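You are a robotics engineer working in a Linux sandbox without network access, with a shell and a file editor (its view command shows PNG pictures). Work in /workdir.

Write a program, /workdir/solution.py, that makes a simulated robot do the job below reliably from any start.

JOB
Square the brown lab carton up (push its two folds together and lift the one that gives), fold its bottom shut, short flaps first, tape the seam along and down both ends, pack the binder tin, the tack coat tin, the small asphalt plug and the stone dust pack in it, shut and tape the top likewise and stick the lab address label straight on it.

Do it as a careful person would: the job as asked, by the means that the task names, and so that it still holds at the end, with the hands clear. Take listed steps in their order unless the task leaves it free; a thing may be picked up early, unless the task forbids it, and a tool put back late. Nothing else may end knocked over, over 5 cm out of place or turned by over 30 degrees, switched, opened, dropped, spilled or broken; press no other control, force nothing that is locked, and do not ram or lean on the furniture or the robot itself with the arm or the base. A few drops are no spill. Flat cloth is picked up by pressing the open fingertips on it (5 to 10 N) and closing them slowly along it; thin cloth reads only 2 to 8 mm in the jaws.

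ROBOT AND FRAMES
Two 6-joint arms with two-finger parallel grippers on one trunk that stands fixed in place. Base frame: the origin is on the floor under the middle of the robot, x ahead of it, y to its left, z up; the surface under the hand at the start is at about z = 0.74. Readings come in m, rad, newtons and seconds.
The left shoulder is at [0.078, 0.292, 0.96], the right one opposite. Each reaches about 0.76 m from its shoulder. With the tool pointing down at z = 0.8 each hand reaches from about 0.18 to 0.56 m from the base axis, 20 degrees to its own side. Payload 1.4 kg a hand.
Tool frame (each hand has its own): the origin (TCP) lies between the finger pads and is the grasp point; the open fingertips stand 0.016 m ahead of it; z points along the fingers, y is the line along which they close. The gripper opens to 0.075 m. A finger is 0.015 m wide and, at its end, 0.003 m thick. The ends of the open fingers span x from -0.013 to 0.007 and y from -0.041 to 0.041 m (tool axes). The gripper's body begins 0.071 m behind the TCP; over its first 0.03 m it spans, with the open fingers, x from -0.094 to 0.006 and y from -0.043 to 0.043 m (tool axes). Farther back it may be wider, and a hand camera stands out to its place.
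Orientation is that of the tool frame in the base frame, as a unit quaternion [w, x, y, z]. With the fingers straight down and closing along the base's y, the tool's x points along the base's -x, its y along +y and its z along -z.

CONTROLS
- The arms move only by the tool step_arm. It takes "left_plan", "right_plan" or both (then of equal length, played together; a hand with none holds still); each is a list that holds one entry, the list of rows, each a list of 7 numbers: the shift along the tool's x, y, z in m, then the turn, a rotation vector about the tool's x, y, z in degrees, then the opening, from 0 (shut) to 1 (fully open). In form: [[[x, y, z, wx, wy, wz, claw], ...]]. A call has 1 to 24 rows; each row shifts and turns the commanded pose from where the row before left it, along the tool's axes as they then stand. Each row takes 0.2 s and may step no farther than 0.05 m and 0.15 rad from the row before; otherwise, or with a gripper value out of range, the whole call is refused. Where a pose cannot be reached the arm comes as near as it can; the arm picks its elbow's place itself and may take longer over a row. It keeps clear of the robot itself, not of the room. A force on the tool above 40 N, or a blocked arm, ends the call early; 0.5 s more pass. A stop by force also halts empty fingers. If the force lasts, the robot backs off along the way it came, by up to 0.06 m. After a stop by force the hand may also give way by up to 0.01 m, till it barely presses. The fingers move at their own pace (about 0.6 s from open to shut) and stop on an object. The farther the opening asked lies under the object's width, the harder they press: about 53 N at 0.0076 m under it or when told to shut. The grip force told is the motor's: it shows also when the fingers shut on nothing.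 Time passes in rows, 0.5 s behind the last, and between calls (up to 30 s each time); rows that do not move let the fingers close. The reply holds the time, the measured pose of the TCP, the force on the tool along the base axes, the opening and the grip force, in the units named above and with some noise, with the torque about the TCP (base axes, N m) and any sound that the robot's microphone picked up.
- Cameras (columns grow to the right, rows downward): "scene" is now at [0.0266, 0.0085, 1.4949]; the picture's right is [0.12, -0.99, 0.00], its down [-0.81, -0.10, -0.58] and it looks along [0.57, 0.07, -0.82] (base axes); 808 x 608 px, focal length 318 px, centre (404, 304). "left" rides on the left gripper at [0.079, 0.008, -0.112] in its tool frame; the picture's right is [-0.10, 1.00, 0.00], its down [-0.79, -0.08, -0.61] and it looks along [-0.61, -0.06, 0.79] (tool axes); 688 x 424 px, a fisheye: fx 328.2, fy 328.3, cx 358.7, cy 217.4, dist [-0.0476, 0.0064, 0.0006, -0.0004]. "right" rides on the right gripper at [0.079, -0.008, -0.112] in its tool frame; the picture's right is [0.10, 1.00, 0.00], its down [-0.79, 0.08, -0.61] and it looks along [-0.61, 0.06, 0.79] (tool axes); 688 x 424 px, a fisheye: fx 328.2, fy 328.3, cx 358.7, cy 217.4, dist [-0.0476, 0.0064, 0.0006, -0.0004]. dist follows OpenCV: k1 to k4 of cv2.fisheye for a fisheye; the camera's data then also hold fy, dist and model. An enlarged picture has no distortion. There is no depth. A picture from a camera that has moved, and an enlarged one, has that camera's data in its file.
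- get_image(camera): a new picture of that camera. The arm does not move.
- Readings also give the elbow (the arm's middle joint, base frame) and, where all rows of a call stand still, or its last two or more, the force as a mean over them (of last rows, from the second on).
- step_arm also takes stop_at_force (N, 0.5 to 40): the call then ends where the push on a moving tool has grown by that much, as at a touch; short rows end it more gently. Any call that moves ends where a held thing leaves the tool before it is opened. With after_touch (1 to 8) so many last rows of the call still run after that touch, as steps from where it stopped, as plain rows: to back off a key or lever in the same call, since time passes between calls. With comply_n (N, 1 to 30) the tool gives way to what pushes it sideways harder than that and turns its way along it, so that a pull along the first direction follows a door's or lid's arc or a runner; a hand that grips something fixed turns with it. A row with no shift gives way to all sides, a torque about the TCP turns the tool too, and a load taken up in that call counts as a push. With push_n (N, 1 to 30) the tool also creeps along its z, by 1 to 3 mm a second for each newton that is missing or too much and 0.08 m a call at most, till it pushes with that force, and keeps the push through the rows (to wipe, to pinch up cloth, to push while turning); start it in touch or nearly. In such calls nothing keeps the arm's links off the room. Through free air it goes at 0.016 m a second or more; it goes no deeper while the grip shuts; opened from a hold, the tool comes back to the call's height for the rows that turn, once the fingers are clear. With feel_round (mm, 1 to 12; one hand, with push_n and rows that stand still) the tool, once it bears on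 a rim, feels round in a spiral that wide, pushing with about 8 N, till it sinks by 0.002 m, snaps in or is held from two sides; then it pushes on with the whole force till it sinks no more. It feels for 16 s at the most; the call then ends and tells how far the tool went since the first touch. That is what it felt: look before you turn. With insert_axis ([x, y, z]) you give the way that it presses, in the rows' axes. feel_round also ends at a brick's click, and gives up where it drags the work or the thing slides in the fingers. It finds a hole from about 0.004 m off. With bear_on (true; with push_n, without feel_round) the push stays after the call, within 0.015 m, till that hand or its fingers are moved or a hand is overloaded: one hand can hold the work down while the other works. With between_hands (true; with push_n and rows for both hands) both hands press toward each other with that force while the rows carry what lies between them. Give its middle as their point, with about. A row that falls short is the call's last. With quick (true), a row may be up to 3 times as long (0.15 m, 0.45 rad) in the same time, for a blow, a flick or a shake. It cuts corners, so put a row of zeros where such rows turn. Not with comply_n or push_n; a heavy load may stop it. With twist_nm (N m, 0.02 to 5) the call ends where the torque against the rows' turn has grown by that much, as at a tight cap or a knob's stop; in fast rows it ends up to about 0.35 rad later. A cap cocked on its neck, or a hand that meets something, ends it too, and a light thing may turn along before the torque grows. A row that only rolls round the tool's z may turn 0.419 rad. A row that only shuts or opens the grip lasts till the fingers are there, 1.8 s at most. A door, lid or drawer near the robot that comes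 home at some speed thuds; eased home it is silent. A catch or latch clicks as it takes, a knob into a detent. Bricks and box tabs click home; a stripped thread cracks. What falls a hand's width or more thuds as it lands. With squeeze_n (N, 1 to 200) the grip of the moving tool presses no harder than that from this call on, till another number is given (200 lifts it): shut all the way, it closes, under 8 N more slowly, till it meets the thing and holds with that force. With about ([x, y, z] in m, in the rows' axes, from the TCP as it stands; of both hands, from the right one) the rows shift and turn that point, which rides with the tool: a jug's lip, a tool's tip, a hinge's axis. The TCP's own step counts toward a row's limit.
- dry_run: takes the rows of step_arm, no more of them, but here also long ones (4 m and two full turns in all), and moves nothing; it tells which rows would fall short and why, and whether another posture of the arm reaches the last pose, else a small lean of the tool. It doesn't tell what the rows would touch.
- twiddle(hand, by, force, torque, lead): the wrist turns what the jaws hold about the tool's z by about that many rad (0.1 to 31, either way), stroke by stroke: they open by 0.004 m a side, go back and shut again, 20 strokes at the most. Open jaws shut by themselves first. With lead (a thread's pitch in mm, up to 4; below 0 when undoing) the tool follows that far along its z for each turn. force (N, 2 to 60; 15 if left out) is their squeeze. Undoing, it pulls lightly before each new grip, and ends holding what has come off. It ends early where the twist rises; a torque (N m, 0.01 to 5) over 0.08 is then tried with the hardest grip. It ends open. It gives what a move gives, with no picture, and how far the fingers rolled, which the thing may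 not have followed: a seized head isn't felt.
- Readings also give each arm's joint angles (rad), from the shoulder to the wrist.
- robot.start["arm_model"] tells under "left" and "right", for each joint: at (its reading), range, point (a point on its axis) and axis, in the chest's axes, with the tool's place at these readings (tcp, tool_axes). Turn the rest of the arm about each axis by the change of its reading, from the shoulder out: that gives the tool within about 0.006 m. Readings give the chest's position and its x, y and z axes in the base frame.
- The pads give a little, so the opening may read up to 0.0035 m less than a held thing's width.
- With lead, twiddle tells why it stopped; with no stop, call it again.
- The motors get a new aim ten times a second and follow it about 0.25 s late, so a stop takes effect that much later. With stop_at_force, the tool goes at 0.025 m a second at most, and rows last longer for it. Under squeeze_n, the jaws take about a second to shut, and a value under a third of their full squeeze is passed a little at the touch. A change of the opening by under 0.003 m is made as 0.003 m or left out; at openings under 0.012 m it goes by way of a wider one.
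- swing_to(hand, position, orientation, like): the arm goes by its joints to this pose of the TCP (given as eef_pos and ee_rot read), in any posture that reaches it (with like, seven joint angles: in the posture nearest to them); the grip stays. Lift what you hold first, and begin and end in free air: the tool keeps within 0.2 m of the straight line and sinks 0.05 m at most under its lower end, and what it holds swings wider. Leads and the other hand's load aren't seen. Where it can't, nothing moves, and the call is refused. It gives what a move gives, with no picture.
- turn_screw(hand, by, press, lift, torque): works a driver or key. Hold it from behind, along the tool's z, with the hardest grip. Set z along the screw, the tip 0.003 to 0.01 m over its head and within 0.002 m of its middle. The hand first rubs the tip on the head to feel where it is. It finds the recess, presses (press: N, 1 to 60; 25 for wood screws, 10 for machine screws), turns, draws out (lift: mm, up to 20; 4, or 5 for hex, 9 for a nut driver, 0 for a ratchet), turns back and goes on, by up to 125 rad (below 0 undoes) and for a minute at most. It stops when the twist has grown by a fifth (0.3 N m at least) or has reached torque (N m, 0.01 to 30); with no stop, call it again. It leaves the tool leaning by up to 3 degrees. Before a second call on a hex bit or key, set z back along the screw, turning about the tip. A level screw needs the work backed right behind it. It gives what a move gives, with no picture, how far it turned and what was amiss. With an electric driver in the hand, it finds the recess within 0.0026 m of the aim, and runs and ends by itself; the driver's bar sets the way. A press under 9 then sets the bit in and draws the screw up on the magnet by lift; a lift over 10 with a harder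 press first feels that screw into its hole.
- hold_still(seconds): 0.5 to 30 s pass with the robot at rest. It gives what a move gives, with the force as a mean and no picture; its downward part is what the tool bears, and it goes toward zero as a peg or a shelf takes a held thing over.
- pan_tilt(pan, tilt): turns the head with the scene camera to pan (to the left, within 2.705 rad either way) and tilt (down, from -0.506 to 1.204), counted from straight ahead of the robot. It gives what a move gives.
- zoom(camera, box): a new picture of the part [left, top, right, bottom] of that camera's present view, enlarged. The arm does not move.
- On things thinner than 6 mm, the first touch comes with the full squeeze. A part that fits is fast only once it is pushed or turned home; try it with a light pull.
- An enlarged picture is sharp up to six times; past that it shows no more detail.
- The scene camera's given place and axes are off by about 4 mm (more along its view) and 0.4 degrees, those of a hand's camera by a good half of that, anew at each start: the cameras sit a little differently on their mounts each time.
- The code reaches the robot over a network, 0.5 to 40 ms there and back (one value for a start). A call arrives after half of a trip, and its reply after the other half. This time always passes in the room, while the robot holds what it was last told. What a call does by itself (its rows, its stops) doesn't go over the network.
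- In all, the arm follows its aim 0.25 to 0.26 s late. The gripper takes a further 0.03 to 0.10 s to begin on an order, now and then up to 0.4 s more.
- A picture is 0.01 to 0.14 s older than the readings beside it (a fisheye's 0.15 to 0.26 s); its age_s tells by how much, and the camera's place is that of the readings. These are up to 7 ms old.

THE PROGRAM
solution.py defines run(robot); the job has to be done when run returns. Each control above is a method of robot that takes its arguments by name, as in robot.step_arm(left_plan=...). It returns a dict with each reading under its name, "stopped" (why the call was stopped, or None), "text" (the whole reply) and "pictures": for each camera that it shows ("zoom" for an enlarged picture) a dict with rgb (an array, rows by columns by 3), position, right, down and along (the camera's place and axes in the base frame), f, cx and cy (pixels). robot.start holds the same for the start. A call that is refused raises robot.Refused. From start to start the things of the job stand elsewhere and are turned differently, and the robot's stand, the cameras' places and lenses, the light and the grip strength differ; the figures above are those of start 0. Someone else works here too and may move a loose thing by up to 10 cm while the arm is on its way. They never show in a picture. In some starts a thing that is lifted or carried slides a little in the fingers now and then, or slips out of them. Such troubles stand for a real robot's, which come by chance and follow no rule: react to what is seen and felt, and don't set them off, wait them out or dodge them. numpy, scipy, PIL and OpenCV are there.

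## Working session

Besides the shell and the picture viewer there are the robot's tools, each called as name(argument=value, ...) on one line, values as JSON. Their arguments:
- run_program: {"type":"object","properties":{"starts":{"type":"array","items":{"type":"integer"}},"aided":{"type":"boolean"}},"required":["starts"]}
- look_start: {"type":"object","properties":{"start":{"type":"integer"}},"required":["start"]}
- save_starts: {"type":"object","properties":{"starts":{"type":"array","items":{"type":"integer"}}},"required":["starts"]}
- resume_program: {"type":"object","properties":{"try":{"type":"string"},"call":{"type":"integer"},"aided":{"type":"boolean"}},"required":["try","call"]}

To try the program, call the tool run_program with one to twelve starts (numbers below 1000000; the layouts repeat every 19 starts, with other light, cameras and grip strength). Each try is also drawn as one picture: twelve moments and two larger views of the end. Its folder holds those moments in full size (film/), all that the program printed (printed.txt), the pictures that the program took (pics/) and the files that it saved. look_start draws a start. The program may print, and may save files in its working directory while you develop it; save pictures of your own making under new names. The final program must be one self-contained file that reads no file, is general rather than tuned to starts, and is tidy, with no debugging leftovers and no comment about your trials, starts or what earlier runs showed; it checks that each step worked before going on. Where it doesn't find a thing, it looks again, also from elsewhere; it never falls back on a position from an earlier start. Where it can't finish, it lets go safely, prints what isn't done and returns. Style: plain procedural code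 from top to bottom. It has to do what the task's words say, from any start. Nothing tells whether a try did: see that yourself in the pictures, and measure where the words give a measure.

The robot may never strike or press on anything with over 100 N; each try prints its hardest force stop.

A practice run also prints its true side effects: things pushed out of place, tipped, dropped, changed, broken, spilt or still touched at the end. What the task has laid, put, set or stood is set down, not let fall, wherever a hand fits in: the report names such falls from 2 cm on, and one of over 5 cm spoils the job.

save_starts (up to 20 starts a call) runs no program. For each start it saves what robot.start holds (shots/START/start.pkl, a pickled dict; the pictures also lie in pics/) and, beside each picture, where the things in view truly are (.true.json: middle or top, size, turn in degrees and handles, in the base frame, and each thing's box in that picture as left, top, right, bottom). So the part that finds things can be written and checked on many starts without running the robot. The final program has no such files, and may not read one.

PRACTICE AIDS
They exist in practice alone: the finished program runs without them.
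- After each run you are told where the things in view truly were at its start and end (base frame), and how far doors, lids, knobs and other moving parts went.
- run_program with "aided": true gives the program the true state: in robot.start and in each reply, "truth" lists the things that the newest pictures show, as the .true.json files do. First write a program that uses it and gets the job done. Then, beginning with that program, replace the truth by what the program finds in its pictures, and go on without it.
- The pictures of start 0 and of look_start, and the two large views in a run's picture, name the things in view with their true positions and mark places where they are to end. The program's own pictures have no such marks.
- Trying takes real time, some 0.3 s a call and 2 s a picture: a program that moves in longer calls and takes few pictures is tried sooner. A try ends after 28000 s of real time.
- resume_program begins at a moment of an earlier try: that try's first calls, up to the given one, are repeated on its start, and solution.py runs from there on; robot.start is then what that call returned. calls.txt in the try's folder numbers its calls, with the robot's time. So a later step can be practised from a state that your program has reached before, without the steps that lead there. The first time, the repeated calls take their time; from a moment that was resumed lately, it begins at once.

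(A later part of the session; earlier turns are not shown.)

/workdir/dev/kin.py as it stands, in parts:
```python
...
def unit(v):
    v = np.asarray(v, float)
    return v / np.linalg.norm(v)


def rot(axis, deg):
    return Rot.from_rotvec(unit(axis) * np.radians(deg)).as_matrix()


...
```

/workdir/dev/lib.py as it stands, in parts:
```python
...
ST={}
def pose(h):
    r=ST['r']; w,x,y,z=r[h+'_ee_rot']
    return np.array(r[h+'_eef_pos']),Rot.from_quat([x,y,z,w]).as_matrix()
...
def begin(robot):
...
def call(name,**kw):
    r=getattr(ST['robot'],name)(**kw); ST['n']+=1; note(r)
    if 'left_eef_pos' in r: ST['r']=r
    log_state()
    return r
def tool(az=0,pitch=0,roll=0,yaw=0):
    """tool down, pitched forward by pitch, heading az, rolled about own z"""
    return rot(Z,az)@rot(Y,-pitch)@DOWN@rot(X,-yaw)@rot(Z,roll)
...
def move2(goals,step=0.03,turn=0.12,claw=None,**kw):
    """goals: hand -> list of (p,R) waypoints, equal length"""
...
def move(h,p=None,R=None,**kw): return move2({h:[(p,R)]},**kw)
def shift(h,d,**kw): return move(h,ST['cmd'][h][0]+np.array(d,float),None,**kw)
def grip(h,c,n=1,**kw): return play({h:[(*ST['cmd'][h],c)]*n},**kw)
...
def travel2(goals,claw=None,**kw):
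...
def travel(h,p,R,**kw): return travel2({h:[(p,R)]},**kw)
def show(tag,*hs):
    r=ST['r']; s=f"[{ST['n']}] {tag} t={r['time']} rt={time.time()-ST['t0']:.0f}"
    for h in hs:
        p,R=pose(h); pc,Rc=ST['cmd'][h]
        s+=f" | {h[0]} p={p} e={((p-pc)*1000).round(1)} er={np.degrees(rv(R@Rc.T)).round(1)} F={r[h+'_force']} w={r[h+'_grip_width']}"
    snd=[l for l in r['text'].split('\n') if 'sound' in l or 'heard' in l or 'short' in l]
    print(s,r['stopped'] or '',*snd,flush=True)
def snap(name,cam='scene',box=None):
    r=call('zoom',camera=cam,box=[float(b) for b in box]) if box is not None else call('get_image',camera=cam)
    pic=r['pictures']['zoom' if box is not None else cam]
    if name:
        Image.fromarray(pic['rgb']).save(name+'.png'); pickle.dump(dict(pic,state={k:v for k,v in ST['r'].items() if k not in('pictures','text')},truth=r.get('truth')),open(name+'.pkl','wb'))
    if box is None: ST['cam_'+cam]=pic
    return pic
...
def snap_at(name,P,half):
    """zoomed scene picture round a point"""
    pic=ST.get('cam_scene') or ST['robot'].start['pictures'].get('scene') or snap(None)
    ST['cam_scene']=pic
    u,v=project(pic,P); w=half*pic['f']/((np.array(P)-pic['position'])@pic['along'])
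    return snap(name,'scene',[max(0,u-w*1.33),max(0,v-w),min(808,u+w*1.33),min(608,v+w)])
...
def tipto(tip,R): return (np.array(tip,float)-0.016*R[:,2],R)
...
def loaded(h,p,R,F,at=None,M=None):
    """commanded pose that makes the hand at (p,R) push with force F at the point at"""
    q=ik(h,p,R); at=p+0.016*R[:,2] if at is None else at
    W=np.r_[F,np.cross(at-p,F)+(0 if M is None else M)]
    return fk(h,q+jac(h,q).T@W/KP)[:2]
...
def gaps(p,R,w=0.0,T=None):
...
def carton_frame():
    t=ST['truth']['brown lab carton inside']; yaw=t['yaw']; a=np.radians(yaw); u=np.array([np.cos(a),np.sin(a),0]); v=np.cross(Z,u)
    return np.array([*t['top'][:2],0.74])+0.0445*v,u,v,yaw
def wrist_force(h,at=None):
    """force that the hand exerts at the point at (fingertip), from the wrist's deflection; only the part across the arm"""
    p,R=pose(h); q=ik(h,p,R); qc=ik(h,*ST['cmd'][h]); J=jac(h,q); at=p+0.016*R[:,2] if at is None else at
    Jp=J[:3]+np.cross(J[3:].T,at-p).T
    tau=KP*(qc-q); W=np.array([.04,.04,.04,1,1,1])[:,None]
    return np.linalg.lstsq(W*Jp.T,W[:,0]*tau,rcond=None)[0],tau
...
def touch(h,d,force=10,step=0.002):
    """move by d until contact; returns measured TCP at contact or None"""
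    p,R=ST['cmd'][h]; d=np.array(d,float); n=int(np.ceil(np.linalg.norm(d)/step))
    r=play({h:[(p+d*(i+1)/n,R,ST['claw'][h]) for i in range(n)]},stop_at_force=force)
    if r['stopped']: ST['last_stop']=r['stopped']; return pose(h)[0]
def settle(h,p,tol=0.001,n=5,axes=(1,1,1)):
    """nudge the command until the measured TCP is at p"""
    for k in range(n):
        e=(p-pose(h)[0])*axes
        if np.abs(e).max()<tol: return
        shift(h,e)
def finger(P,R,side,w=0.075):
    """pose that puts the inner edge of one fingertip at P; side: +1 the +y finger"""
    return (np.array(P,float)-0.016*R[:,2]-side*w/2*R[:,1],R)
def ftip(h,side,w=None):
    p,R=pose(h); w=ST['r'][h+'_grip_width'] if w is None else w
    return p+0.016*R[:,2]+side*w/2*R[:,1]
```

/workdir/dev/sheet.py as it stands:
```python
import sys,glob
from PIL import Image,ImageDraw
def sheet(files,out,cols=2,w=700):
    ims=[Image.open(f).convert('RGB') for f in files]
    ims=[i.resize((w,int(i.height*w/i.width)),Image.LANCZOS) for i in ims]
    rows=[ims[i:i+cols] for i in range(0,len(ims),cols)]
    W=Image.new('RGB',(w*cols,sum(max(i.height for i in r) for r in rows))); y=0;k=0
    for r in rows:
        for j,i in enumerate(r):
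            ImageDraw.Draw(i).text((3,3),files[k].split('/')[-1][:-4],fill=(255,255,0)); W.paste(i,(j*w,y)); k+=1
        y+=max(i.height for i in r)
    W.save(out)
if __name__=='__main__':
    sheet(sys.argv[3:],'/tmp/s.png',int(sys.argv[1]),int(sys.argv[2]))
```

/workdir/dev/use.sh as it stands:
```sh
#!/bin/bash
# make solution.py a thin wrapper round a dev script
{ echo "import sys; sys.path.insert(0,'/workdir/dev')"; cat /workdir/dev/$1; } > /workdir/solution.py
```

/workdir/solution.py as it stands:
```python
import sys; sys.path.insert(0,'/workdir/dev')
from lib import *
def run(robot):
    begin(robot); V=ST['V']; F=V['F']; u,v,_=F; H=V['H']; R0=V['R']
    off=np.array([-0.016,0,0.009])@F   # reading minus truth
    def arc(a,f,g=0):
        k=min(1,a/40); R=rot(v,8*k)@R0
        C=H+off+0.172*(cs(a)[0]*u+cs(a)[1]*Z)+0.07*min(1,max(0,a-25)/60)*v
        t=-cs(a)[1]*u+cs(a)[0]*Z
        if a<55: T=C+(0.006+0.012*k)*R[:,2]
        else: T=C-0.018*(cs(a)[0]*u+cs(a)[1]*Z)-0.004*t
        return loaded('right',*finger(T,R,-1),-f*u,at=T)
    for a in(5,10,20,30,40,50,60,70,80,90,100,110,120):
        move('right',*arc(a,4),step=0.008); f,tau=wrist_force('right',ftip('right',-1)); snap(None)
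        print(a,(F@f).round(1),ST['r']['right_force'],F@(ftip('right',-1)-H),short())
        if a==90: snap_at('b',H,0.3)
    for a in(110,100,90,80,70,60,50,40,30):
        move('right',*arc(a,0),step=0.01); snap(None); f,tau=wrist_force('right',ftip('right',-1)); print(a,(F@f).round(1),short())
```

resume_program(try="035_start9", call=23, aided=true)

```text
start 9: the program ran to its end; ended at 59 s after 45 calls; force stops 0; side effects: lc carton front bottom is still touched; picture: runs/037_start9/film.png
truly, at the start (base frame, m): binder tin middle [0.692, 0.063, 0.758], turned -178.0 degrees; brown lab carton inside top [0.415, 0.135, 0.828], turned -90.0 degrees; tack coat tin middle [0.658, -0.103, 0.758], turned 163.0 degrees; small asphalt plug middle [0.718, -0.337, 0.759], turned -10.0 degrees; stone dust pack middle [0.635, 0.306, 0.757], turned -151.0 degrees; lab address label middle [0.455, 0.38, 0.815], turned -90.0 degrees; brown lab carton back bottom flap middle [0.366, -0.035, 0.752], turned to 0.0 degrees (shut 90.0, open 0.0); brown lab carton back wall middle [0.46, -0.035, 0.752], turned to 178.0 degrees (shut 90.0, open 0.0); brown lab carton left bottom flap middle [0.37, 0.175, 0.749], turned to 0.0 degrees (shut 90.0, open 0.0); brown lab carton front bottom flap middle [0.366, 0.135, 0.742], turned to 0.0 degrees (shut 90.0, open 0.0); brown lab carton left wall middle [0.46, 0.175, 0.749], turned to 2.0 degrees (shut 90.0, open 0.0); label feeder middle [0.481, 0.38, 0.777], turned -90.0 degrees; brown lab carton back top flap middle [0.554, -0.035, 0.752], turned to 0.0 degrees (shut 90.0, open 0.0); red tape gun middle [0.466, -0.271, 0.769], turned 10.0 degrees; brown lab carton left top flap middle [0.55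, 0.175, 0.749], turned to 0.0 degrees (shut 90.0, open 0.0); brown lab carton front top flap middle [0.554, 0.135, 0.742], turned to 0.0 degrees (shut 90.0, open 0.0)
truly, at the end (base frame, m): brown lab carton middle [0.462, 0.192, 0.744], turned -87.0 degrees; binder tin middle [0.692, 0.063, 0.758], turned -178.0 degrees; brown lab carton inside top [0.42, 0.19, 0.832], turned -87.0 degrees; tack coat tin middle [0.658, -0.103, 0.758], turned 163.0 degrees; small asphalt plug middle [0.718, -0.337, 0.759], turned -10.0 degrees; stone dust pack middle [0.637, 0.307, 0.757], turned -153.0 degrees; lab address label middle [0.455, 0.38, 0.815], turned -90.0 degrees; brown lab carton front bottom flap middle [0.369, 0.187, 0.747], turned to 1.5 degrees (shut 90.0, open 0.0); brown lab carton left bottom flap middle [0.37, 0.227, 0.754], turned to -1.1 degrees (shut 90.0, open 0.0); brown lab carton right bottom flap middle [0.384, -0.022, 0.75], turned to 0.0 degrees (shut 90.0, open 0.0); brown lab carton back bottom flap middle [0.378, 0.018, 0.757], turned to 0.3 degrees (shut 90.0, open 0.0); brown lab carton back wall middle [0.472, 0.023, 0.755], turned to 177.6 degrees (shut 90.0, open 0.0); brown lab carton left wall middle [0.46, 0.232, 0.751], turned to 2.4 degrees (shut 90.0, open 0.0); red tape gun middle [0.466, -0.271, 0.769], turned 10.0 degrees; brown lab carton back top flap middle [0.566, 0.028, 0.753], turned to -0.3 degrees (shut 90.0, open 0.0); brown lab carton front top flap middle [0.556, 0.198, 0.742], turned to 0.9 degrees (shut 90.0, open 0.0)
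truly, parts that move: brown lab carton back bottom flap turns from 90 (shut) to 0 (open) degrees: 0 at the start, 0 to 0.3 on the way, 0.3 at the end; brown lab carton back wall turns from 90 (shut) to 0 (open) degrees: 178 at the start, 150.5 to 178 on the way, 177.6 at the end; brown lab carton left bottom flap turns from 90 (shut) to 0 (open) degrees: 0 at the start, -1.1 to 0.1 on the way, -1.1 at the end; brown lab carton front bottom flap turns from 90 (shut) to 0 (open) degrees: 0 at the start, -0.1 to 1.5 on the way, 1.5 at the end; brown lab carton left wall turns from 90 (shut) to 0 (open) degrees: 2 at the start, 2 to 29.5 on the way, 2.4 at the end; brown lab carton back top flap turns from 90 (shut) to 0 (open) degrees: 0 at the start, -0.3 to 0 on the way, -0.3 at the end; brown lab carton left top flap turns from 90 (shut) to 0 (open) degrees: 0 at the start, -0.5 to 0 on the way, -0.5 at the end; brown lab carton front top flap turns from 90 (shut) to 0 (open) degrees: 0 at the start, 0 to 0.9 on the way, 0.9 at the end
n=[0.418, 0.135, 0.829] -91.0
30 [-5.7 -0.5  2.8] [-1.5, -7.5, -2.1] [0.1414 0.0047 0.0718]  lw=24 bw=156 lbf=0 rbf=1 fbf=-0 bbf=-0 ltf=0 ftf=0 btf=0 in=[0.418, 0.136, 0.828] -90.0
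40 [-5.  -2.   5.9] [2.4, -5.6, -4.3] [0.1273 0.0168 0.087 ]  lw=30 bw=150 lbf=0 rbf=1 fbf=1 bbf=0 ltf=0 ftf=0 btf=0 in=[0.418, 0.144, 0.83] -88.0
50 [-0.4 -1.   2.4] [-0.2, 0.2, -2.4] [0.0701 0.0327 0.1277]  lw=2 bw=178 lbf=-1 rbf=0 fbf=2 bbf=0 ltf=-0 ftf=1 btf=-0 in=[0.42, 0.19, 0.832] -87.0
60 [-0.1 -0.2 -0.5] [0.9, -1.2, 0.5] [0.0428 0.04   0.1521]  lw=2 bw=178 lbf=-1 rbf=0 fbf=2 bbf=0 ltf=-0 ftf=1 btf=-0 in=[0.42, 0.19, 0.832] -87.0
70 [-0.1 -0.3 -0.3] [-2.9, -2.1, 0.9] [0.017  0.0508 0.1644]  lw=2 bw=178 lbf=-1 rbf=0 fbf=2 bbf=0 ltf=-0 ftf=1 btf=-0 in=[0.42, 0.19, 0.832] -87.0
80 [-0.4 -0.1 -0.6] [-4.1, -2.2, -2.0] [-0.0091  0.0627  0.1731]  lw=2 bw=178 lbf=-1 rbf=0 fbf=2 bbf=0 ltf=-0 ftf=1 btf=-0 in=[0.42, 0.19, 0.832] -87.0
90 [-0.4 -0.2 -0.4] [-2.7, -3.8, -0.8] [-0.0365  0.0677  0.1762]  lw=2 bw=178 lbf=-1 rbf=0 fbf=2 bbf=0 ltf=-0 ftf=1 btf=-0 in=[0.42, 0.19, 0.832] -87.0
100 [ 0.5 -0.3 -0.2] [-4.8, -4.0, -1.6] [-0.0647  0.0679  0.1748]  lw=2 bw=178 lbf=-1 rbf=0 fbf=2 bbf=0 ltf=-0 ftf=1 btf=-0 in=[0.42, 0.19, 0.832] -87.0
110 [ 0.2 -0.1 -0.5] [-7.7, -5.9, -1.4] [-0.0906  0.0675  0.1696]  lw=2 bw=178 lbf=-1 rbf=0 fbf=2 bbf=0 ltf=-0 ftf=1 btf=-0 in=[0.42, 0.19, 0.832] -87.0
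120 [-0.1 -0.1 -0.6] [-9.8, -10.4, -2.0] [-0.1155  0.067   0.1597]  lw=2 bw=178 lbf=-1 rbf=0 fbf=2 bbf=0 ltf=-0 ftf=1 btf=-0 in=[0.42, 0.19, 0.832] -87.0
110 [ 0.7 -0.2  0.9]  lw=2 bw=178 lbf=-1 rbf=0 fbf=2 bbf=0 ltf=-0 ftf=1 btf=-0 in=[0.42, 0.19, 0.832] -87.0
100 [ 0.5 -0.4  1.2]  lw=2 bw=178 lbf=-1 rbf=0 fbf=2 bbf=0 ltf=-0 ftf=1 btf=-0 in=[0.42, 0.19, 0.832] -87.0
90 [ 0.4 -0.4  1.1]  lw=2 bw=178 lbf=-1 rbf=0 fbf=2 bbf=0 ltf=-0 ftf=1 btf=-0 in=[0.42, 0.19, 0.832] -87.0
80 [ 0.5 -0.4  1.3]  lw=2 bw=178 lbf=-1 rbf=0 fbf=2 bbf=0 ltf=-0 ftf=1 btf=-0 in=[0.42, 0.19, 0.832] -87.0
70 [ 0.4 -0.4  1.1]  lw=2 bw=178 lbf=-1 rbf=0 fbf=2 bbf=0 ltf=-0 ftf=1 btf=-0 in=[0.42, 0.19, 0.832] -87.0
60 [ 0.3 -0.2  0.9]  lw=2 bw=178 lbf=-1 rbf=0 fbf=2 bbf=0 ltf=-0 ftf=1 btf=-0 in=[0.42, 0.19, 0.832] -87.0
50 [ 0.2 -0.3  0.8]  lw=2 bw=178 lbf=-1 rbf=0 fbf=2 bbf=0 ltf=-0 ftf=1 btf=-0 in=[0.42, 0.19, 0.832] -87.0
40 [ 0.4 -0.4  1.3]  lw=2 bw=178 lbf=-1 rbf=0 fbf=2 bbf=0 ltf=-0 ftf=1 btf=-0 in=[0.42, 0.19, 0.832] -87.0
30 [ 0.9 -0.9  1.9]  lw=2 bw=178 lbf=-1 rbf=0 fbf=2 bbf=0 ltf=-0 ftf=1 btf=-0 in=[0.42, 0.19, 0.832] -87.0
```

```bash
cd /workdir; python3 - <<'E'
from PIL import Image
ims=[Image.open(f'shots/{s}/pics/000_scene.png').crop((170,120,650,480)) for s in (2,12,13,5,8,17)]
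W=Image.new('RGB',(1440,720))
for i,im in enumerate(ims): W.paste(im,(i%3*480,i//3*360))
W.save('/tmp/s.png')
E
```

```text
(no output)
```

View /tmp/s.png

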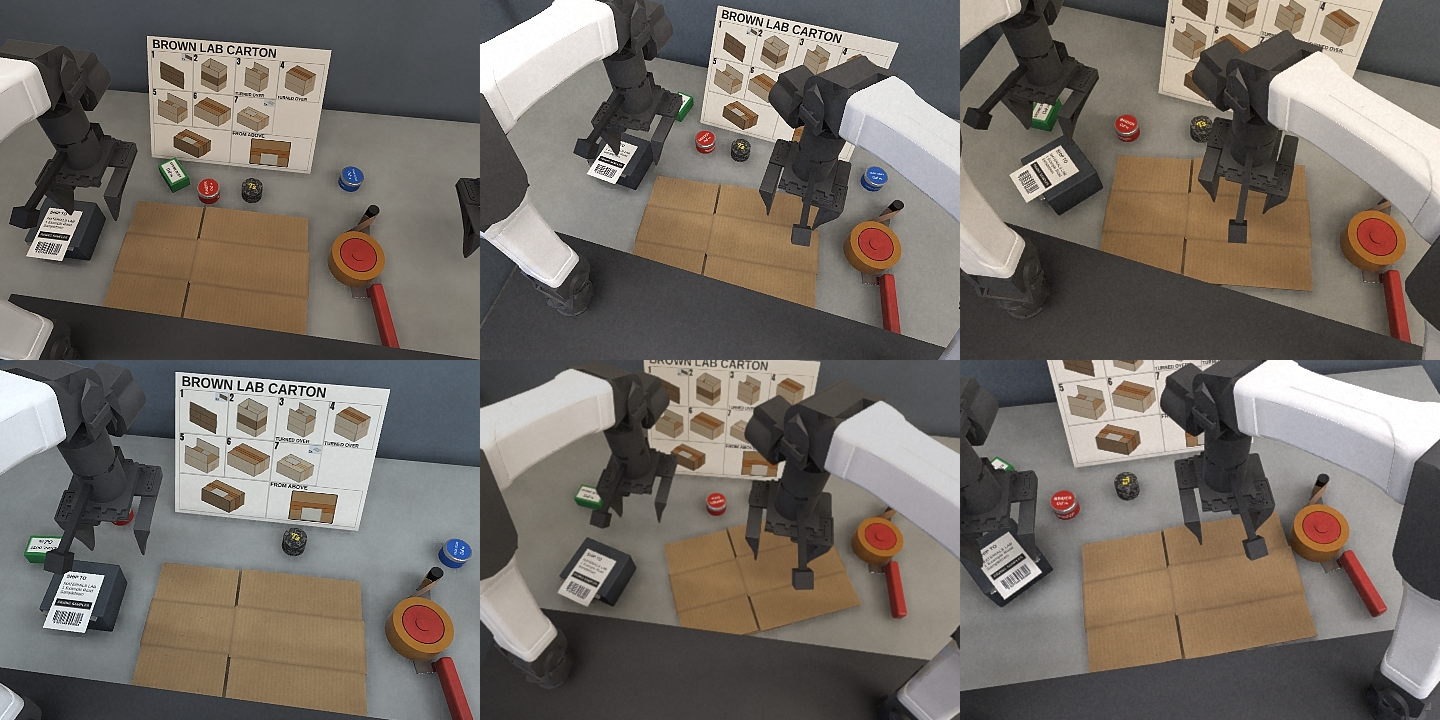

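```bash
cd /workdir; cat > dev/e15.py <<'E'
from lib import *
def run(robot):
    begin(robot)
    travel2({'left':[([0.3,0.4,1.0],tool(0))],'right':[([0.3,-0.4,1.0],tool(0))]},claw=0)
    snap(None); c,u,v,yaw=carton_frame(); F=np.array([u,v,Z])
    RL=rot(v,-27)@tool(yaw+90,8); RR=rot(v,27)@tool(yaw+90,8)
    A=c-0.125*u-0.10*v; B=c+0.295*u-0.10*v
    pl=lambda P: finger(P,RL,-1,0.006); pr=lambda P: finger(P,RR,1,0.006)
    print(gaps(*pl(A-0.012*u)),gaps(*pr(B+0.012*u)))
    travel2({'left':[pl(A-0.015*u+0.15*Z),pl(A-0.015*u+0.04*Z)],'right':[pr(B+0.02*u+0.15*Z),pr(B+0.02*u+0.04*Z)]})
    move2({'left':[pl(A-0.015*u+0.015*Z)],'right':[pr(B+0.02*u+0.015*Z)]},step=0.01)
    l0=touch('left',-0.03*Z); shift('left',0.008*Z)
    r0=touch('right',-0.03*Z)
    print('touch',F@(ftip('left',-1,0.006)-A),F@(ftip('right',1,0.006)-B))
    settle('right',r0+0.0075*Z); settle('left',l0+0.0015*Z)
    for k in range(6):
        move2({'left':[(ST['cmd']['left'][0]+0.004*u+0.7*(l0[2]+0.0015-pose('left')[0][2])*Z,None)],'right':[(ST['cmd']['right'][0]-0.006*u+0.7*(r0[2]+0.0075-pose('right')[0][2])*Z,None)]})
        print((F@wrist_force('left')[0]).round(1),(F@wrist_force('right')[0]).round(1),F@(pose('left')[0]-l0),F@(pose('right')[0]-r0))
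    TL=ftip('left',-1,0.006); TR=ftip('right',1,0.006); ST['V'].update(TL=TL,TR=TR,RL=RL,RR=RR,F=F)
    snap('l','left',[260,60,460,210]); snap('r','right',[260,60,460,210])
    for f,z in((3,0),(6,0),(8,0.015),(8,0.03),(12,0.03),(16,0.03),(19,0.03),(22,0.03)):
        d=unit(TR+z*Z-TL)
        move2({'left':[loaded('left',*pl(TL),f*d-1*Z)],'right':[loaded('right',*pr(TR+z*Z),-f*d+0.5*Z)]},step=0.006); snap(None)
        T=ST['truth']
        print(f,z,(F@wrist_force('left')[0]).round(1),(F@wrist_force('right')[0]).round(1),F@(ftip('left',-1,0.006)-TL),F@(ftip('right',1,0.006)-TR),T['brown lab carton left wall']['now'],T['brown lab carton back wall']['centre'],ST['r']['stopped'] or '')
        if T['brown lab carton left wall']['now']>8 or ST['r']['stopped']: break
    snap('l2','left'); snap('r2','right')
E
dev/use.sh e15.py; python3 dev/mock.py dev/e15.py 9 2>&1 | grep "MOCK\|gun\|Error\|line" | head
```

```text
{'feeder': -0.021, 'label': -0.001, 'gun': 0.463, 'items': 0.147} {'feeder': 0.491, 'label': 0.511, 'gun': 0.0, 'items': 0.205}
   MOCK call 4 left feeder -0.001 [0.3573 0.2849 0.7761]
   MOCK call 4 left label -0.001 [0.3573 0.2849 0.7761]
   MOCK call 4 right gun 0.001 [ 0.3573 -0.1899  0.7678]
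   MOCK call 5 left feeder -0.009 [0.3573 0.2849 0.7658]
   MOCK call 5 left label -0.001 [0.3573 0.2849 0.7658]
   MOCK call 6 left feeder -0.023 [0.3573 0.2849 0.7458]
   MOCK call 6 left label -0.001 [0.3573 0.2849 0.7458]
   MOCK call 7 right gun 0.0 [ 0.3573 -0.1899  0.7658]
   MOCK call 8 right gun -0.0 [ 0.3573 -0.1899  0.7453]
```

```bash
cd /workdir; sed -i 's/tool(yaw+90,8)/tool(yaw+90,24)/g; s/-0.10\*v/-0.11*v/g' dev/e15.py; dev/use.sh e15.py; for s in 9 1; do python3 dev/mock.py dev/e15.py $s 2>&1 | grep "MOCK\|gun\|Error\|line" | head -4; done
```

```text
{'feeder': 0.014, 'label': 0.002, 'gun': 0.478, 'items': 0.184} {'feeder': 0.495, 'label': 0.512, 'gun': 0.021, 'items': 0.244}
   MOCK call 5 left label 0.003 [0.343  0.2843 0.7607]
   MOCK call 6 left label -0.0 [0.343  0.2843 0.7447]
   MOCK call 9 left label -0.001 [0.343  0.2843 0.7382]
{'feeder': 0.014, 'label': 0.002, 'gun': 0.478, 'items': 0.24} {'feeder': 0.495, 'label': 0.512, 'gun': 0.021, 'items': 0.277}
   MOCK call 3 left body [0.293  0.2343 0.7917]
   MOCK call 3 right body [ 0.293  -0.2393  0.7917]
   MOCK call 4 left body [0.293  0.2343 0.7833]
```

```bash
cd /workdir; sed -i 's/A=c-0.125\*u-0.11\*v/A=c-0.125*u-0.118*v/; s/rot(v,-27)/rot(v,-25)/' dev/e15.py; dev/use.sh e15.py
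```

```text
(no output)
```

run_program(starts=[9], aided=true)

```text
start 9: the program ran to its end; ended at 31 s after 38 calls; force stops 0; side effects: lc carton right bottom is still touched; lc carton front bottom is still touched; picture: runs/038_start9/film.png
truly, at the start (base frame, m): binder tin middle [0.692, 0.063, 0.758], turned -178.0 degrees; brown lab carton inside top [0.415, 0.135, 0.828], turned -90.0 degrees; tack coat tin middle [0.658, -0.103, 0.758], turned 163.0 degrees; small asphalt plug middle [0.718, -0.337, 0.759], turned -10.0 degrees; stone dust pack middle [0.635, 0.306, 0.757], turned -151.0 degrees; lab address label middle [0.455, 0.38, 0.815], turned -90.0 degrees; brown lab carton back bottom flap middle [0.366, -0.035, 0.752], turned to 0.0 degrees (shut 90.0, open 0.0); brown lab carton back wall middle [0.46, -0.035, 0.752], turned to 178.0 degrees (shut 90.0, open 0.0); brown lab carton left bottom flap middle [0.37, 0.175, 0.749], turned to 0.0 degrees (shut 90.0, open 0.0); brown lab carton front bottom flap middle [0.366, 0.135, 0.742], turned to 0.0 degrees (shut 90.0, open 0.0); brown lab carton left wall middle [0.46, 0.175, 0.749], turned to 2.0 degrees (shut 90.0, open 0.0); label feeder middle [0.481, 0.38, 0.777], turned -90.0 degrees; brown lab carton back top flap middle [0.554, -0.035, 0.752], turned to 0.0 degrees (shut 90.0, open 0.0); red tape gun middle [0.466, -0.271, 0.769], turned 10.0 degrees; brown lab carton left top flap middle [0.55, 0.175, 0.749], turned to 0.0 degrees (shut 90.0, open 0.0); brown lab carton front top flap middle [0.554, 0.135, 0.742], turned to 0.0 degrees (shut 90.0, open 0.0)
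truly, at the end (base frame, m): binder tin middle [0.692, 0.063, 0.758], turned -178.0 degrees; brown lab carton inside top [0.413, 0.133, 0.829], turned -90.0 degrees; tack coat tin middle [0.658, -0.103, 0.758], turned 163.0 degrees; small asphalt plug middle [0.718, -0.337, 0.759], turned -10.0 degrees; stone dust pack middle [0.635, 0.306, 0.757], turned -151.0 degrees; lab address label middle [0.455, 0.38, 0.815], turned -90.0 degrees; brown lab carton left bottom flap middle [0.369, 0.175, 0.763], turned to -0.3 degrees (shut 90.0, open 0.0); brown lab carton right bottom flap middle [0.368, -0.076, 0.76], turned to 1.4 degrees (shut 90.0, open 0.0); brown lab carton back bottom flap middle [0.364, -0.034, 0.78], turned to -0.7 degrees (shut 90.0, open 0.0); brown lab carton front bottom flap middle [0.365, 0.133, 0.742], turned to 1.1 degrees (shut 90.0, open 0.0); brown lab carton left wall middle [0.458, 0.175, 0.763], turned to 11.7 degrees (shut 90.0, open 0.0); brown lab carton back wall middle [0.458, -0.034, 0.781], turned to 168.3 degrees (shut 90.0, open 0.0); red tape gun middle [0.466, -0.271, 0.769], turned 10.0 degrees; label feeder middle [0.481, 0.38, 0.777], turned -90.0 degrees; brown lab carton left top flap middle [0.548, 0.174, 0.764], turned to 0.0 degrees (shut 90.0, open 0.0); brown lab carton back top flap middle [0.552, -0.034, 0.782], turned to 0.0 degrees (shut 90.0, open 0.0)
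truly, parts that move: brown lab carton back bottom flap turns from 90 (shut) to 0 (open) degrees: 0 at the start, -0.7 to 0 on the way, -0.7 at the end; brown lab carton back wall turns from 90 (shut) to 0 (open) degrees: 178 at the start, 168.3 to 178 on the way, 168.3 at the end; brown lab carton left bottom flap turns from 90 (shut) to 0 (open) degrees: 0 at the start, -0.3 to 0 on the way, -0.3 at the end; brown lab carton front bottom flap turns from 90 (shut) to 0 (open) degrees: 0 at the start, 0 to 1.1 on the way, 1.1 at the end; brown lab carton left wall turns from 90 (shut) to 0 (open) degrees: 2 at the start, 2 to 11.7 on the way, 11.7 at the end; brown lab carton back top flap turns from 90 (shut) to 0 (open) degrees: 0 at the start, 0 to 0 on the way, 0 at the end; brown lab carton left top flap turns from 90 (shut) to 0 (open) degrees: 0 at the start, 0 to 0 on the way, 0 at the end; brown lab carton front top flap turns from 90 (shut) to 0 (open) degrees: 0 at the start, 0 to 0 on the way, 0 at the end
{'feeder': 0.022, 'label': -0.001, 'gun': 0.476, 'items': 0.192} {'feeder': 0.495, 'label': 0.512, 'gun': 0.021, 'items': 0.244}
touch [-0.0154 -0.0002  0.01  ] [0.0202 0.0028 0.0114]
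[-0.9 -0.9  2. ] [-0.1 -0.  -0.2] [ 0.0031 -0.0007  0.0005] [-0.0054 -0.0002  0.0078]
[-1.6 -1.2  3.4] [-0.6  0.4 -1.1] [ 0.0077 -0.0002  0.0004] [-0.0115 -0.0002  0.0083]
[-2.1 -1.5  4.2] [-1.   0.5 -1.6] [ 0.0118 -0.0001  0.0007] [-0.0179 -0.0001  0.0086]
[-1.6 -1.2  3.2] [-0.9  0.5 -1.7] [ 0.0158 -0.0001  0.002 ] [-0.0232 -0.0006  0.0073]
[-1.1 -0.9  2.2] [-1.2  0.6 -1.9] [0.0188 0.0001 0.002 ] [-0.0291  0.      0.0076]
[-0.1 -1.   2.2] [-2.5  0.7 -2.5] [0.0196 0.0009 0.001 ] [-0.0303  0.0003  0.0058]
3 0 [ 3.1 -0.4  0. ] [-3.2 -0.3  1.1] [ 0.0002 -0.0009 -0.0004] [-0.0005 -0.0002  0.0005] 2.0 [0.46, -0.035, 0.752] 
6 0 [ 5.7 -0.2  0. ] [-6.  -0.4  0.5] [ 0.0011 -0.0008 -0.0002] [-0.0017 -0.0002  0.0009] 2.0 [0.46, -0.034, 0.752] 
8 0.015 [ 7.2 -0.6  0.9] [-5.5 -1.8  3.7] [ 0.0019 -0.0008 -0.0001] [-0.002  -0.0029  0.0124] 2.0 [0.458, -0.035, 0.759] 
8 0.03 [ 6.8 -0.9  1.7] [-6.4 -1.3  1.8] [ 0.0023 -0.0009 -0.0002] [-0.0024 -0.0023  0.0291] 2.0 [0.458, -0.034, 0.771] 
12 0.03 [10.6 -0.6  1.7] [-10.2  -1.5   1.6] [ 0.0038 -0.001   0.0004] [-0.0038 -0.0024  0.0296] 2.0 [0.458, -0.034, 0.771] 
16 0.03 [13.9 -0.9  2.8] [-14.6  -1.   -0.1] [ 0.005  -0.001   0.0005] [-0.0047 -0.0023  0.0303] 2.0 [0.458, -0.035, 0.771] 
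19 0.03 [16.5 -1.1  3.3] [-17.6  -1.   -0.6] [ 0.0061 -0.0011  0.0009] [-0.0054 -0.0025  0.0306] 5.1 [0.458, -0.035, 0.774] 
22 0.03 [19.1 -0.9  3.7] [-20.6  -1.   -1.2] [ 0.008  -0.0016  0.0012] [-0.0066 -0.0026  0.0317] 11.7 [0.458, -0.034, 0.781]
```

```bash
cd /workdir
ls runs/00[2-9]*/ | head -80 | tr '\n' ' '; cat dev/e1.py | head -30
```

```text
runs/002_start0/: calls.txt film film.png pics printed.txt solution.py  runs/003_start0/: calls.txt film film.png pics printed.txt solution.py  runs/004_start0/: calls.txt feeder.pkl feeder.png film film.png gun.pkl gun.png l0.pkl l0.png l1.pkl l1.png pics printed.txt s.pkl s.png solution.py w0.pkl w0.png w1.pkl w1.png w2.pkl w2.png w3.pkl w3.png w4.pkl w4.png z0.pkl z0.png z1.pkl z1.png z2.pkl z2.png z3.pkl z3.png z4.pkl z4.png  runs/005_start0/: calls.txt film film.png g0.pkl g0.png g1.pkl g1.png g2.pkl g2.png pics printed.txt s.pkl s.png solution.py t0.pkl t0.png t0l.pkl t0l.png t0r.pkl t0r.png  runs/006_start1/: a0.pkl a0.png a1.pkl def run(robot):
    np.set_printoptions(precision=4,suppress=True,linewidth=200)
    print(os.getcwd(), os.path.exists('/workdir/dev/kin.py'), os.listdir('.'))
    t=time.time()
    def show(tag,r,h='right'):
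        p,R=pose_of(r,h)
        print(tag,round(time.time()-t,1),r['time'],p,np.degrees(Rot.from_matrix(R@DOWN.T).as_rotvec()).round(1),r[h+'_force'],r['stopped'],list(r.get('pictures',{})))
    show('start',robot.start)
    r=robot.step_arm(right_plan=[[[0,0,0,0,0,0,1]]*2]); show('still',r); print(r['text'])
    for i in range(3):
        r=robot.step_arm(right_plan=[[[-0.02,0,0,0,0,0,1]]*2]); show('fwd .04',r)
    for i in range(3):
        r=robot.step_arm(right_plan=[[[0,0,0,0,0,0,1]]*2]); show('still',r)
    for i in range(6):
        r=robot.step_arm(right_plan=[[[0,0.002,0,0,0,0,1]]]); show('left .002',r)
    for i in range(6):
        r=robot.step_arm(right_plan=[[[0,0,-0.002,0,0,0,1]]]); show('up .002',r)
    for i in range(6):
        r=robot.step_arm(right_plan=[[[0,0,0.002,0,0,0,1]]]); show('down .002',r)
    r=robot.swing_to(hand='left',position=[0.25,0.5,1.0],orientation=quat(rot([0,0,1],40)@DOWN)); show('swing',r,'left'); print(r['text'][:300])
    for P,Rr in [([0.55,-0.25,0.88],DOWN),([0.56,-0.33,0.84],rot([0,0,1],70)@DOWN),([0.58,-0.17,0.84],rot([0,0,1],-70)@DOWN),([0.42,-0.27,0.9],DOWN)]:
        r=robot.swing_to(hand='right',position=P,orientation=quat(Rr)); show('swing %s'%P,r)
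        r=robot.get_image(camera='right'); show('img',r)
    print(r['text'])
    r=robot.dry_run(right_plan=[[[0,0,-0.3,0,0,0,1]]]); print(r)
    r=robot.swing_to(hand='right',position=[0.25,-0.5,1.0],orientation=quat(rot([0,0,1],-40)@DOWN)); show('swing',r)
    robot.get_image(camera='scene')
    robot.zoom(camera='scene',box=[490,265,550,310])
    robot.zoom(camera='scene',box=[240,290,340,365])
```

```bash
cd /workdir; python3 dev/sheet.py 3 600 runs/004_start0/gun.png runs/005_start0/g0.png runs/005_start0/g1.png runs/005_start0/g2.png runs/004_start0/w0.png runs/004_start0/w1.png
```

```text
(no output)
```

View /tmp/s.png

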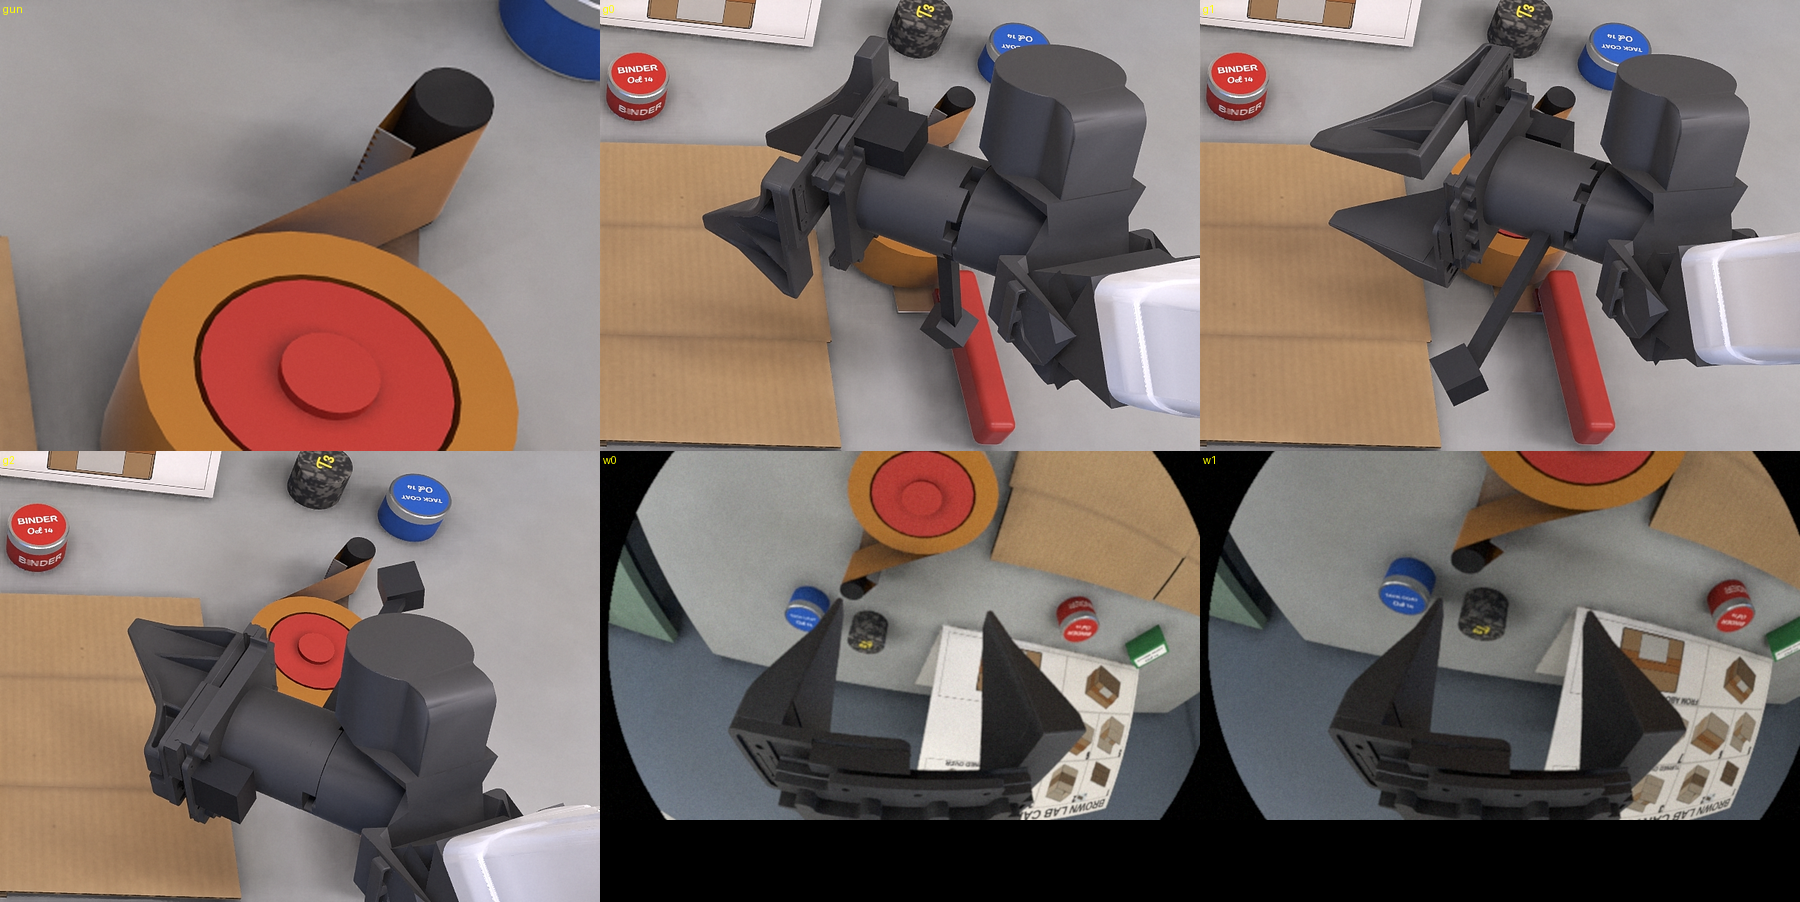

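```bash
cd /workdir; cat >> dev/lib.py <<'E'
def gun_frame():
    t=ST['truth']['red tape gun']; return np.array(t['centre']),rot(Z,t['yaw']),t['yaw']
def park(claw=None):
    travel2({'left':[([0.3,0.4,1.0],tool(0))],'right':[([0.3,-0.4,1.0],tool(0))]},claw=claw)
def tr(n):
    t=ST['truth'].get(n,{}); return {k:t[k] for k in('centre','yaw','tilt') if k in t}
E
cat > dev/e16.py <<'E'
from lib import *
def run(robot):
    begin(robot); park(claw={'left':0,'right':0.7})
    snap(None); g,G,gy=gun_frame(); R=tool(gy)
    P=g+G@[-0.078,-0.018,0]; P[2]=0.772
    travel('right',P+0.1*Z,R); move('right',P+0.01*Z,step=0.015); settle('right',P); snap('a','right')
    grip('right',0,n=4); show('grip','right')
    shift('right',0.05*Z,step=0.01); call('hold_still',seconds=1); show('lift','right'); print(ST['r']['right_wrist_torque'],ST['r']['right_grasp_force']); snap(None); print(tr('red tape gun')); snap('b','right'); snap_at('b2',P+[0.08,0,0.05],0.2)
    shift('right',-0.17*Y,step=0.02); move('right',P-0.17*Y+0.005*Z,step=0.01); grip('right',0.7,n=3); shift('right',0.12*Z); snap(None); print(tr('red tape gun'))
    c,u,v,yaw=carton_frame(); R0=tool(yaw+90)
    a=c-0.04*u; b=c+0.21*u
    travel2({'left':[tipto(a+0.1*Z,R0)],'right':[tipto(b+0.1*Z,R0)]},claw=0)
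    move2({'left':[tipto(a+0.035*Z,R0)],'right':[tipto(b+0.035*Z,R0)]},step=0.015)
    move2({'left':[tipto(a+0.003*Z,R0)],'right':[tipto(b+0.003*Z,R0)]},step=0.005); show('press','left','right')
    d=0.10*u-0.03*v
    move2({'left':[tipto(a+d*1.05+0.003*Z,R0)],'right':[tipto(b+d*1.05+0.003*Z,R0)]},step=0.012); show('drag','left','right')
    move2({'left':[tipto(a+d+0.08*Z,R0)],'right':[tipto(b+d+0.08*Z,R0)]})
    snap('c'); c1,u,v,yaw=carton_frame(); print(c1-c,d,yaw)
    F=np.array([u,v,Z]); c=c1
    RL=rot(v,-40)@tool(yaw+90,0); RR=rot(v,30)@tool(yaw+90,0)
    A=c-0.125*u; B=c+0.295*u
    pl=lambda P: finger(P,RL,-1,0.006); pr=lambda P: finger(P,RR,1,0.006)
    print(gaps(*pl(A-0.012*u)),gaps(*pr(B+0.012*u)))
    travel2({'left':[pl(A-0.015*u+0.12*Z),pl(A-0.015*u+0.04*Z)],'right':[pr(B+0.02*u+0.12*Z),pr(B+0.02*u+0.04*Z)]})
    move2({'left':[pl(A-0.015*u+0.02*Z)],'right':[pr(B+0.02*u+0.02*Z)]},step=0.01)
    l0=touch('left',-0.04*Z); shift('left',0.008*Z)
    r0=touch('right',-0.04*Z)
    print('touch',F@(ftip('left',-1,0.006)-A),F@(ftip('right',1,0.006)-B))
    settle('right',r0+0.007*Z); settle('left',l0+0.001*Z)
    for k in range(7):
        move2({'left':[(ST['cmd']['left'][0]+0.004*u+0.7*(l0[2]+0.001-pose('left')[0][2])*Z,None)],'right':[(ST['cmd']['right'][0]-0.006*u+0.7*(r0[2]+0.007-pose('right')[0][2])*Z,None)]})
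        gap=(ftip('right',1,0.006)-ftip('left',-1,0.006))@u
        print((F@wrist_force('left')[0]).round(1),(F@wrist_force('right')[0]).round(1),F@(pose('left')[0]-l0),F@(pose('right')[0]-r0),round(gap,4))
    TL=ftip('left',-1,0.006); TR=ftip('right',1,0.006); ST['V'].update(TL=TL,TR=TR,RL=RL,RR=RR,F=F)
    for f,z in((4,0),(8,0.0),(10,0.015),(10,0.035),(14,0.035),(17,0.035),(20,0.035),(23,0.035)):
        d=unit(TR+z*Z-TL)
        move2({'left':[loaded('left',*pl(TL),f*d-1*Z)],'right':[loaded('right',*pr(TR+z*Z),-f*d+0.5*Z)]},step=0.006); snap(None)
        T=ST['truth']
        print(f,z,(F@wrist_force('left')[0]).round(1),(F@wrist_force('right')[0]).round(1),F@(ftip('left',-1,0.006)-TL),F@(ftip('right',1,0.006)-TR),T['brown lab carton left wall']['now'],T['brown lab carton back wall']['centre'],ST['r']['stopped'] or '')
        if T['brown lab carton left wall']['now']>8 or ST['r']['stopped']: break
E
dev/use.sh e16.py; python3 dev/mock.py dev/e16.py 9 2>&1 | grep "MOCK\|Error\|line" | grep -v "gun\|feeder\|label" | head
```

```text
(no output)
```

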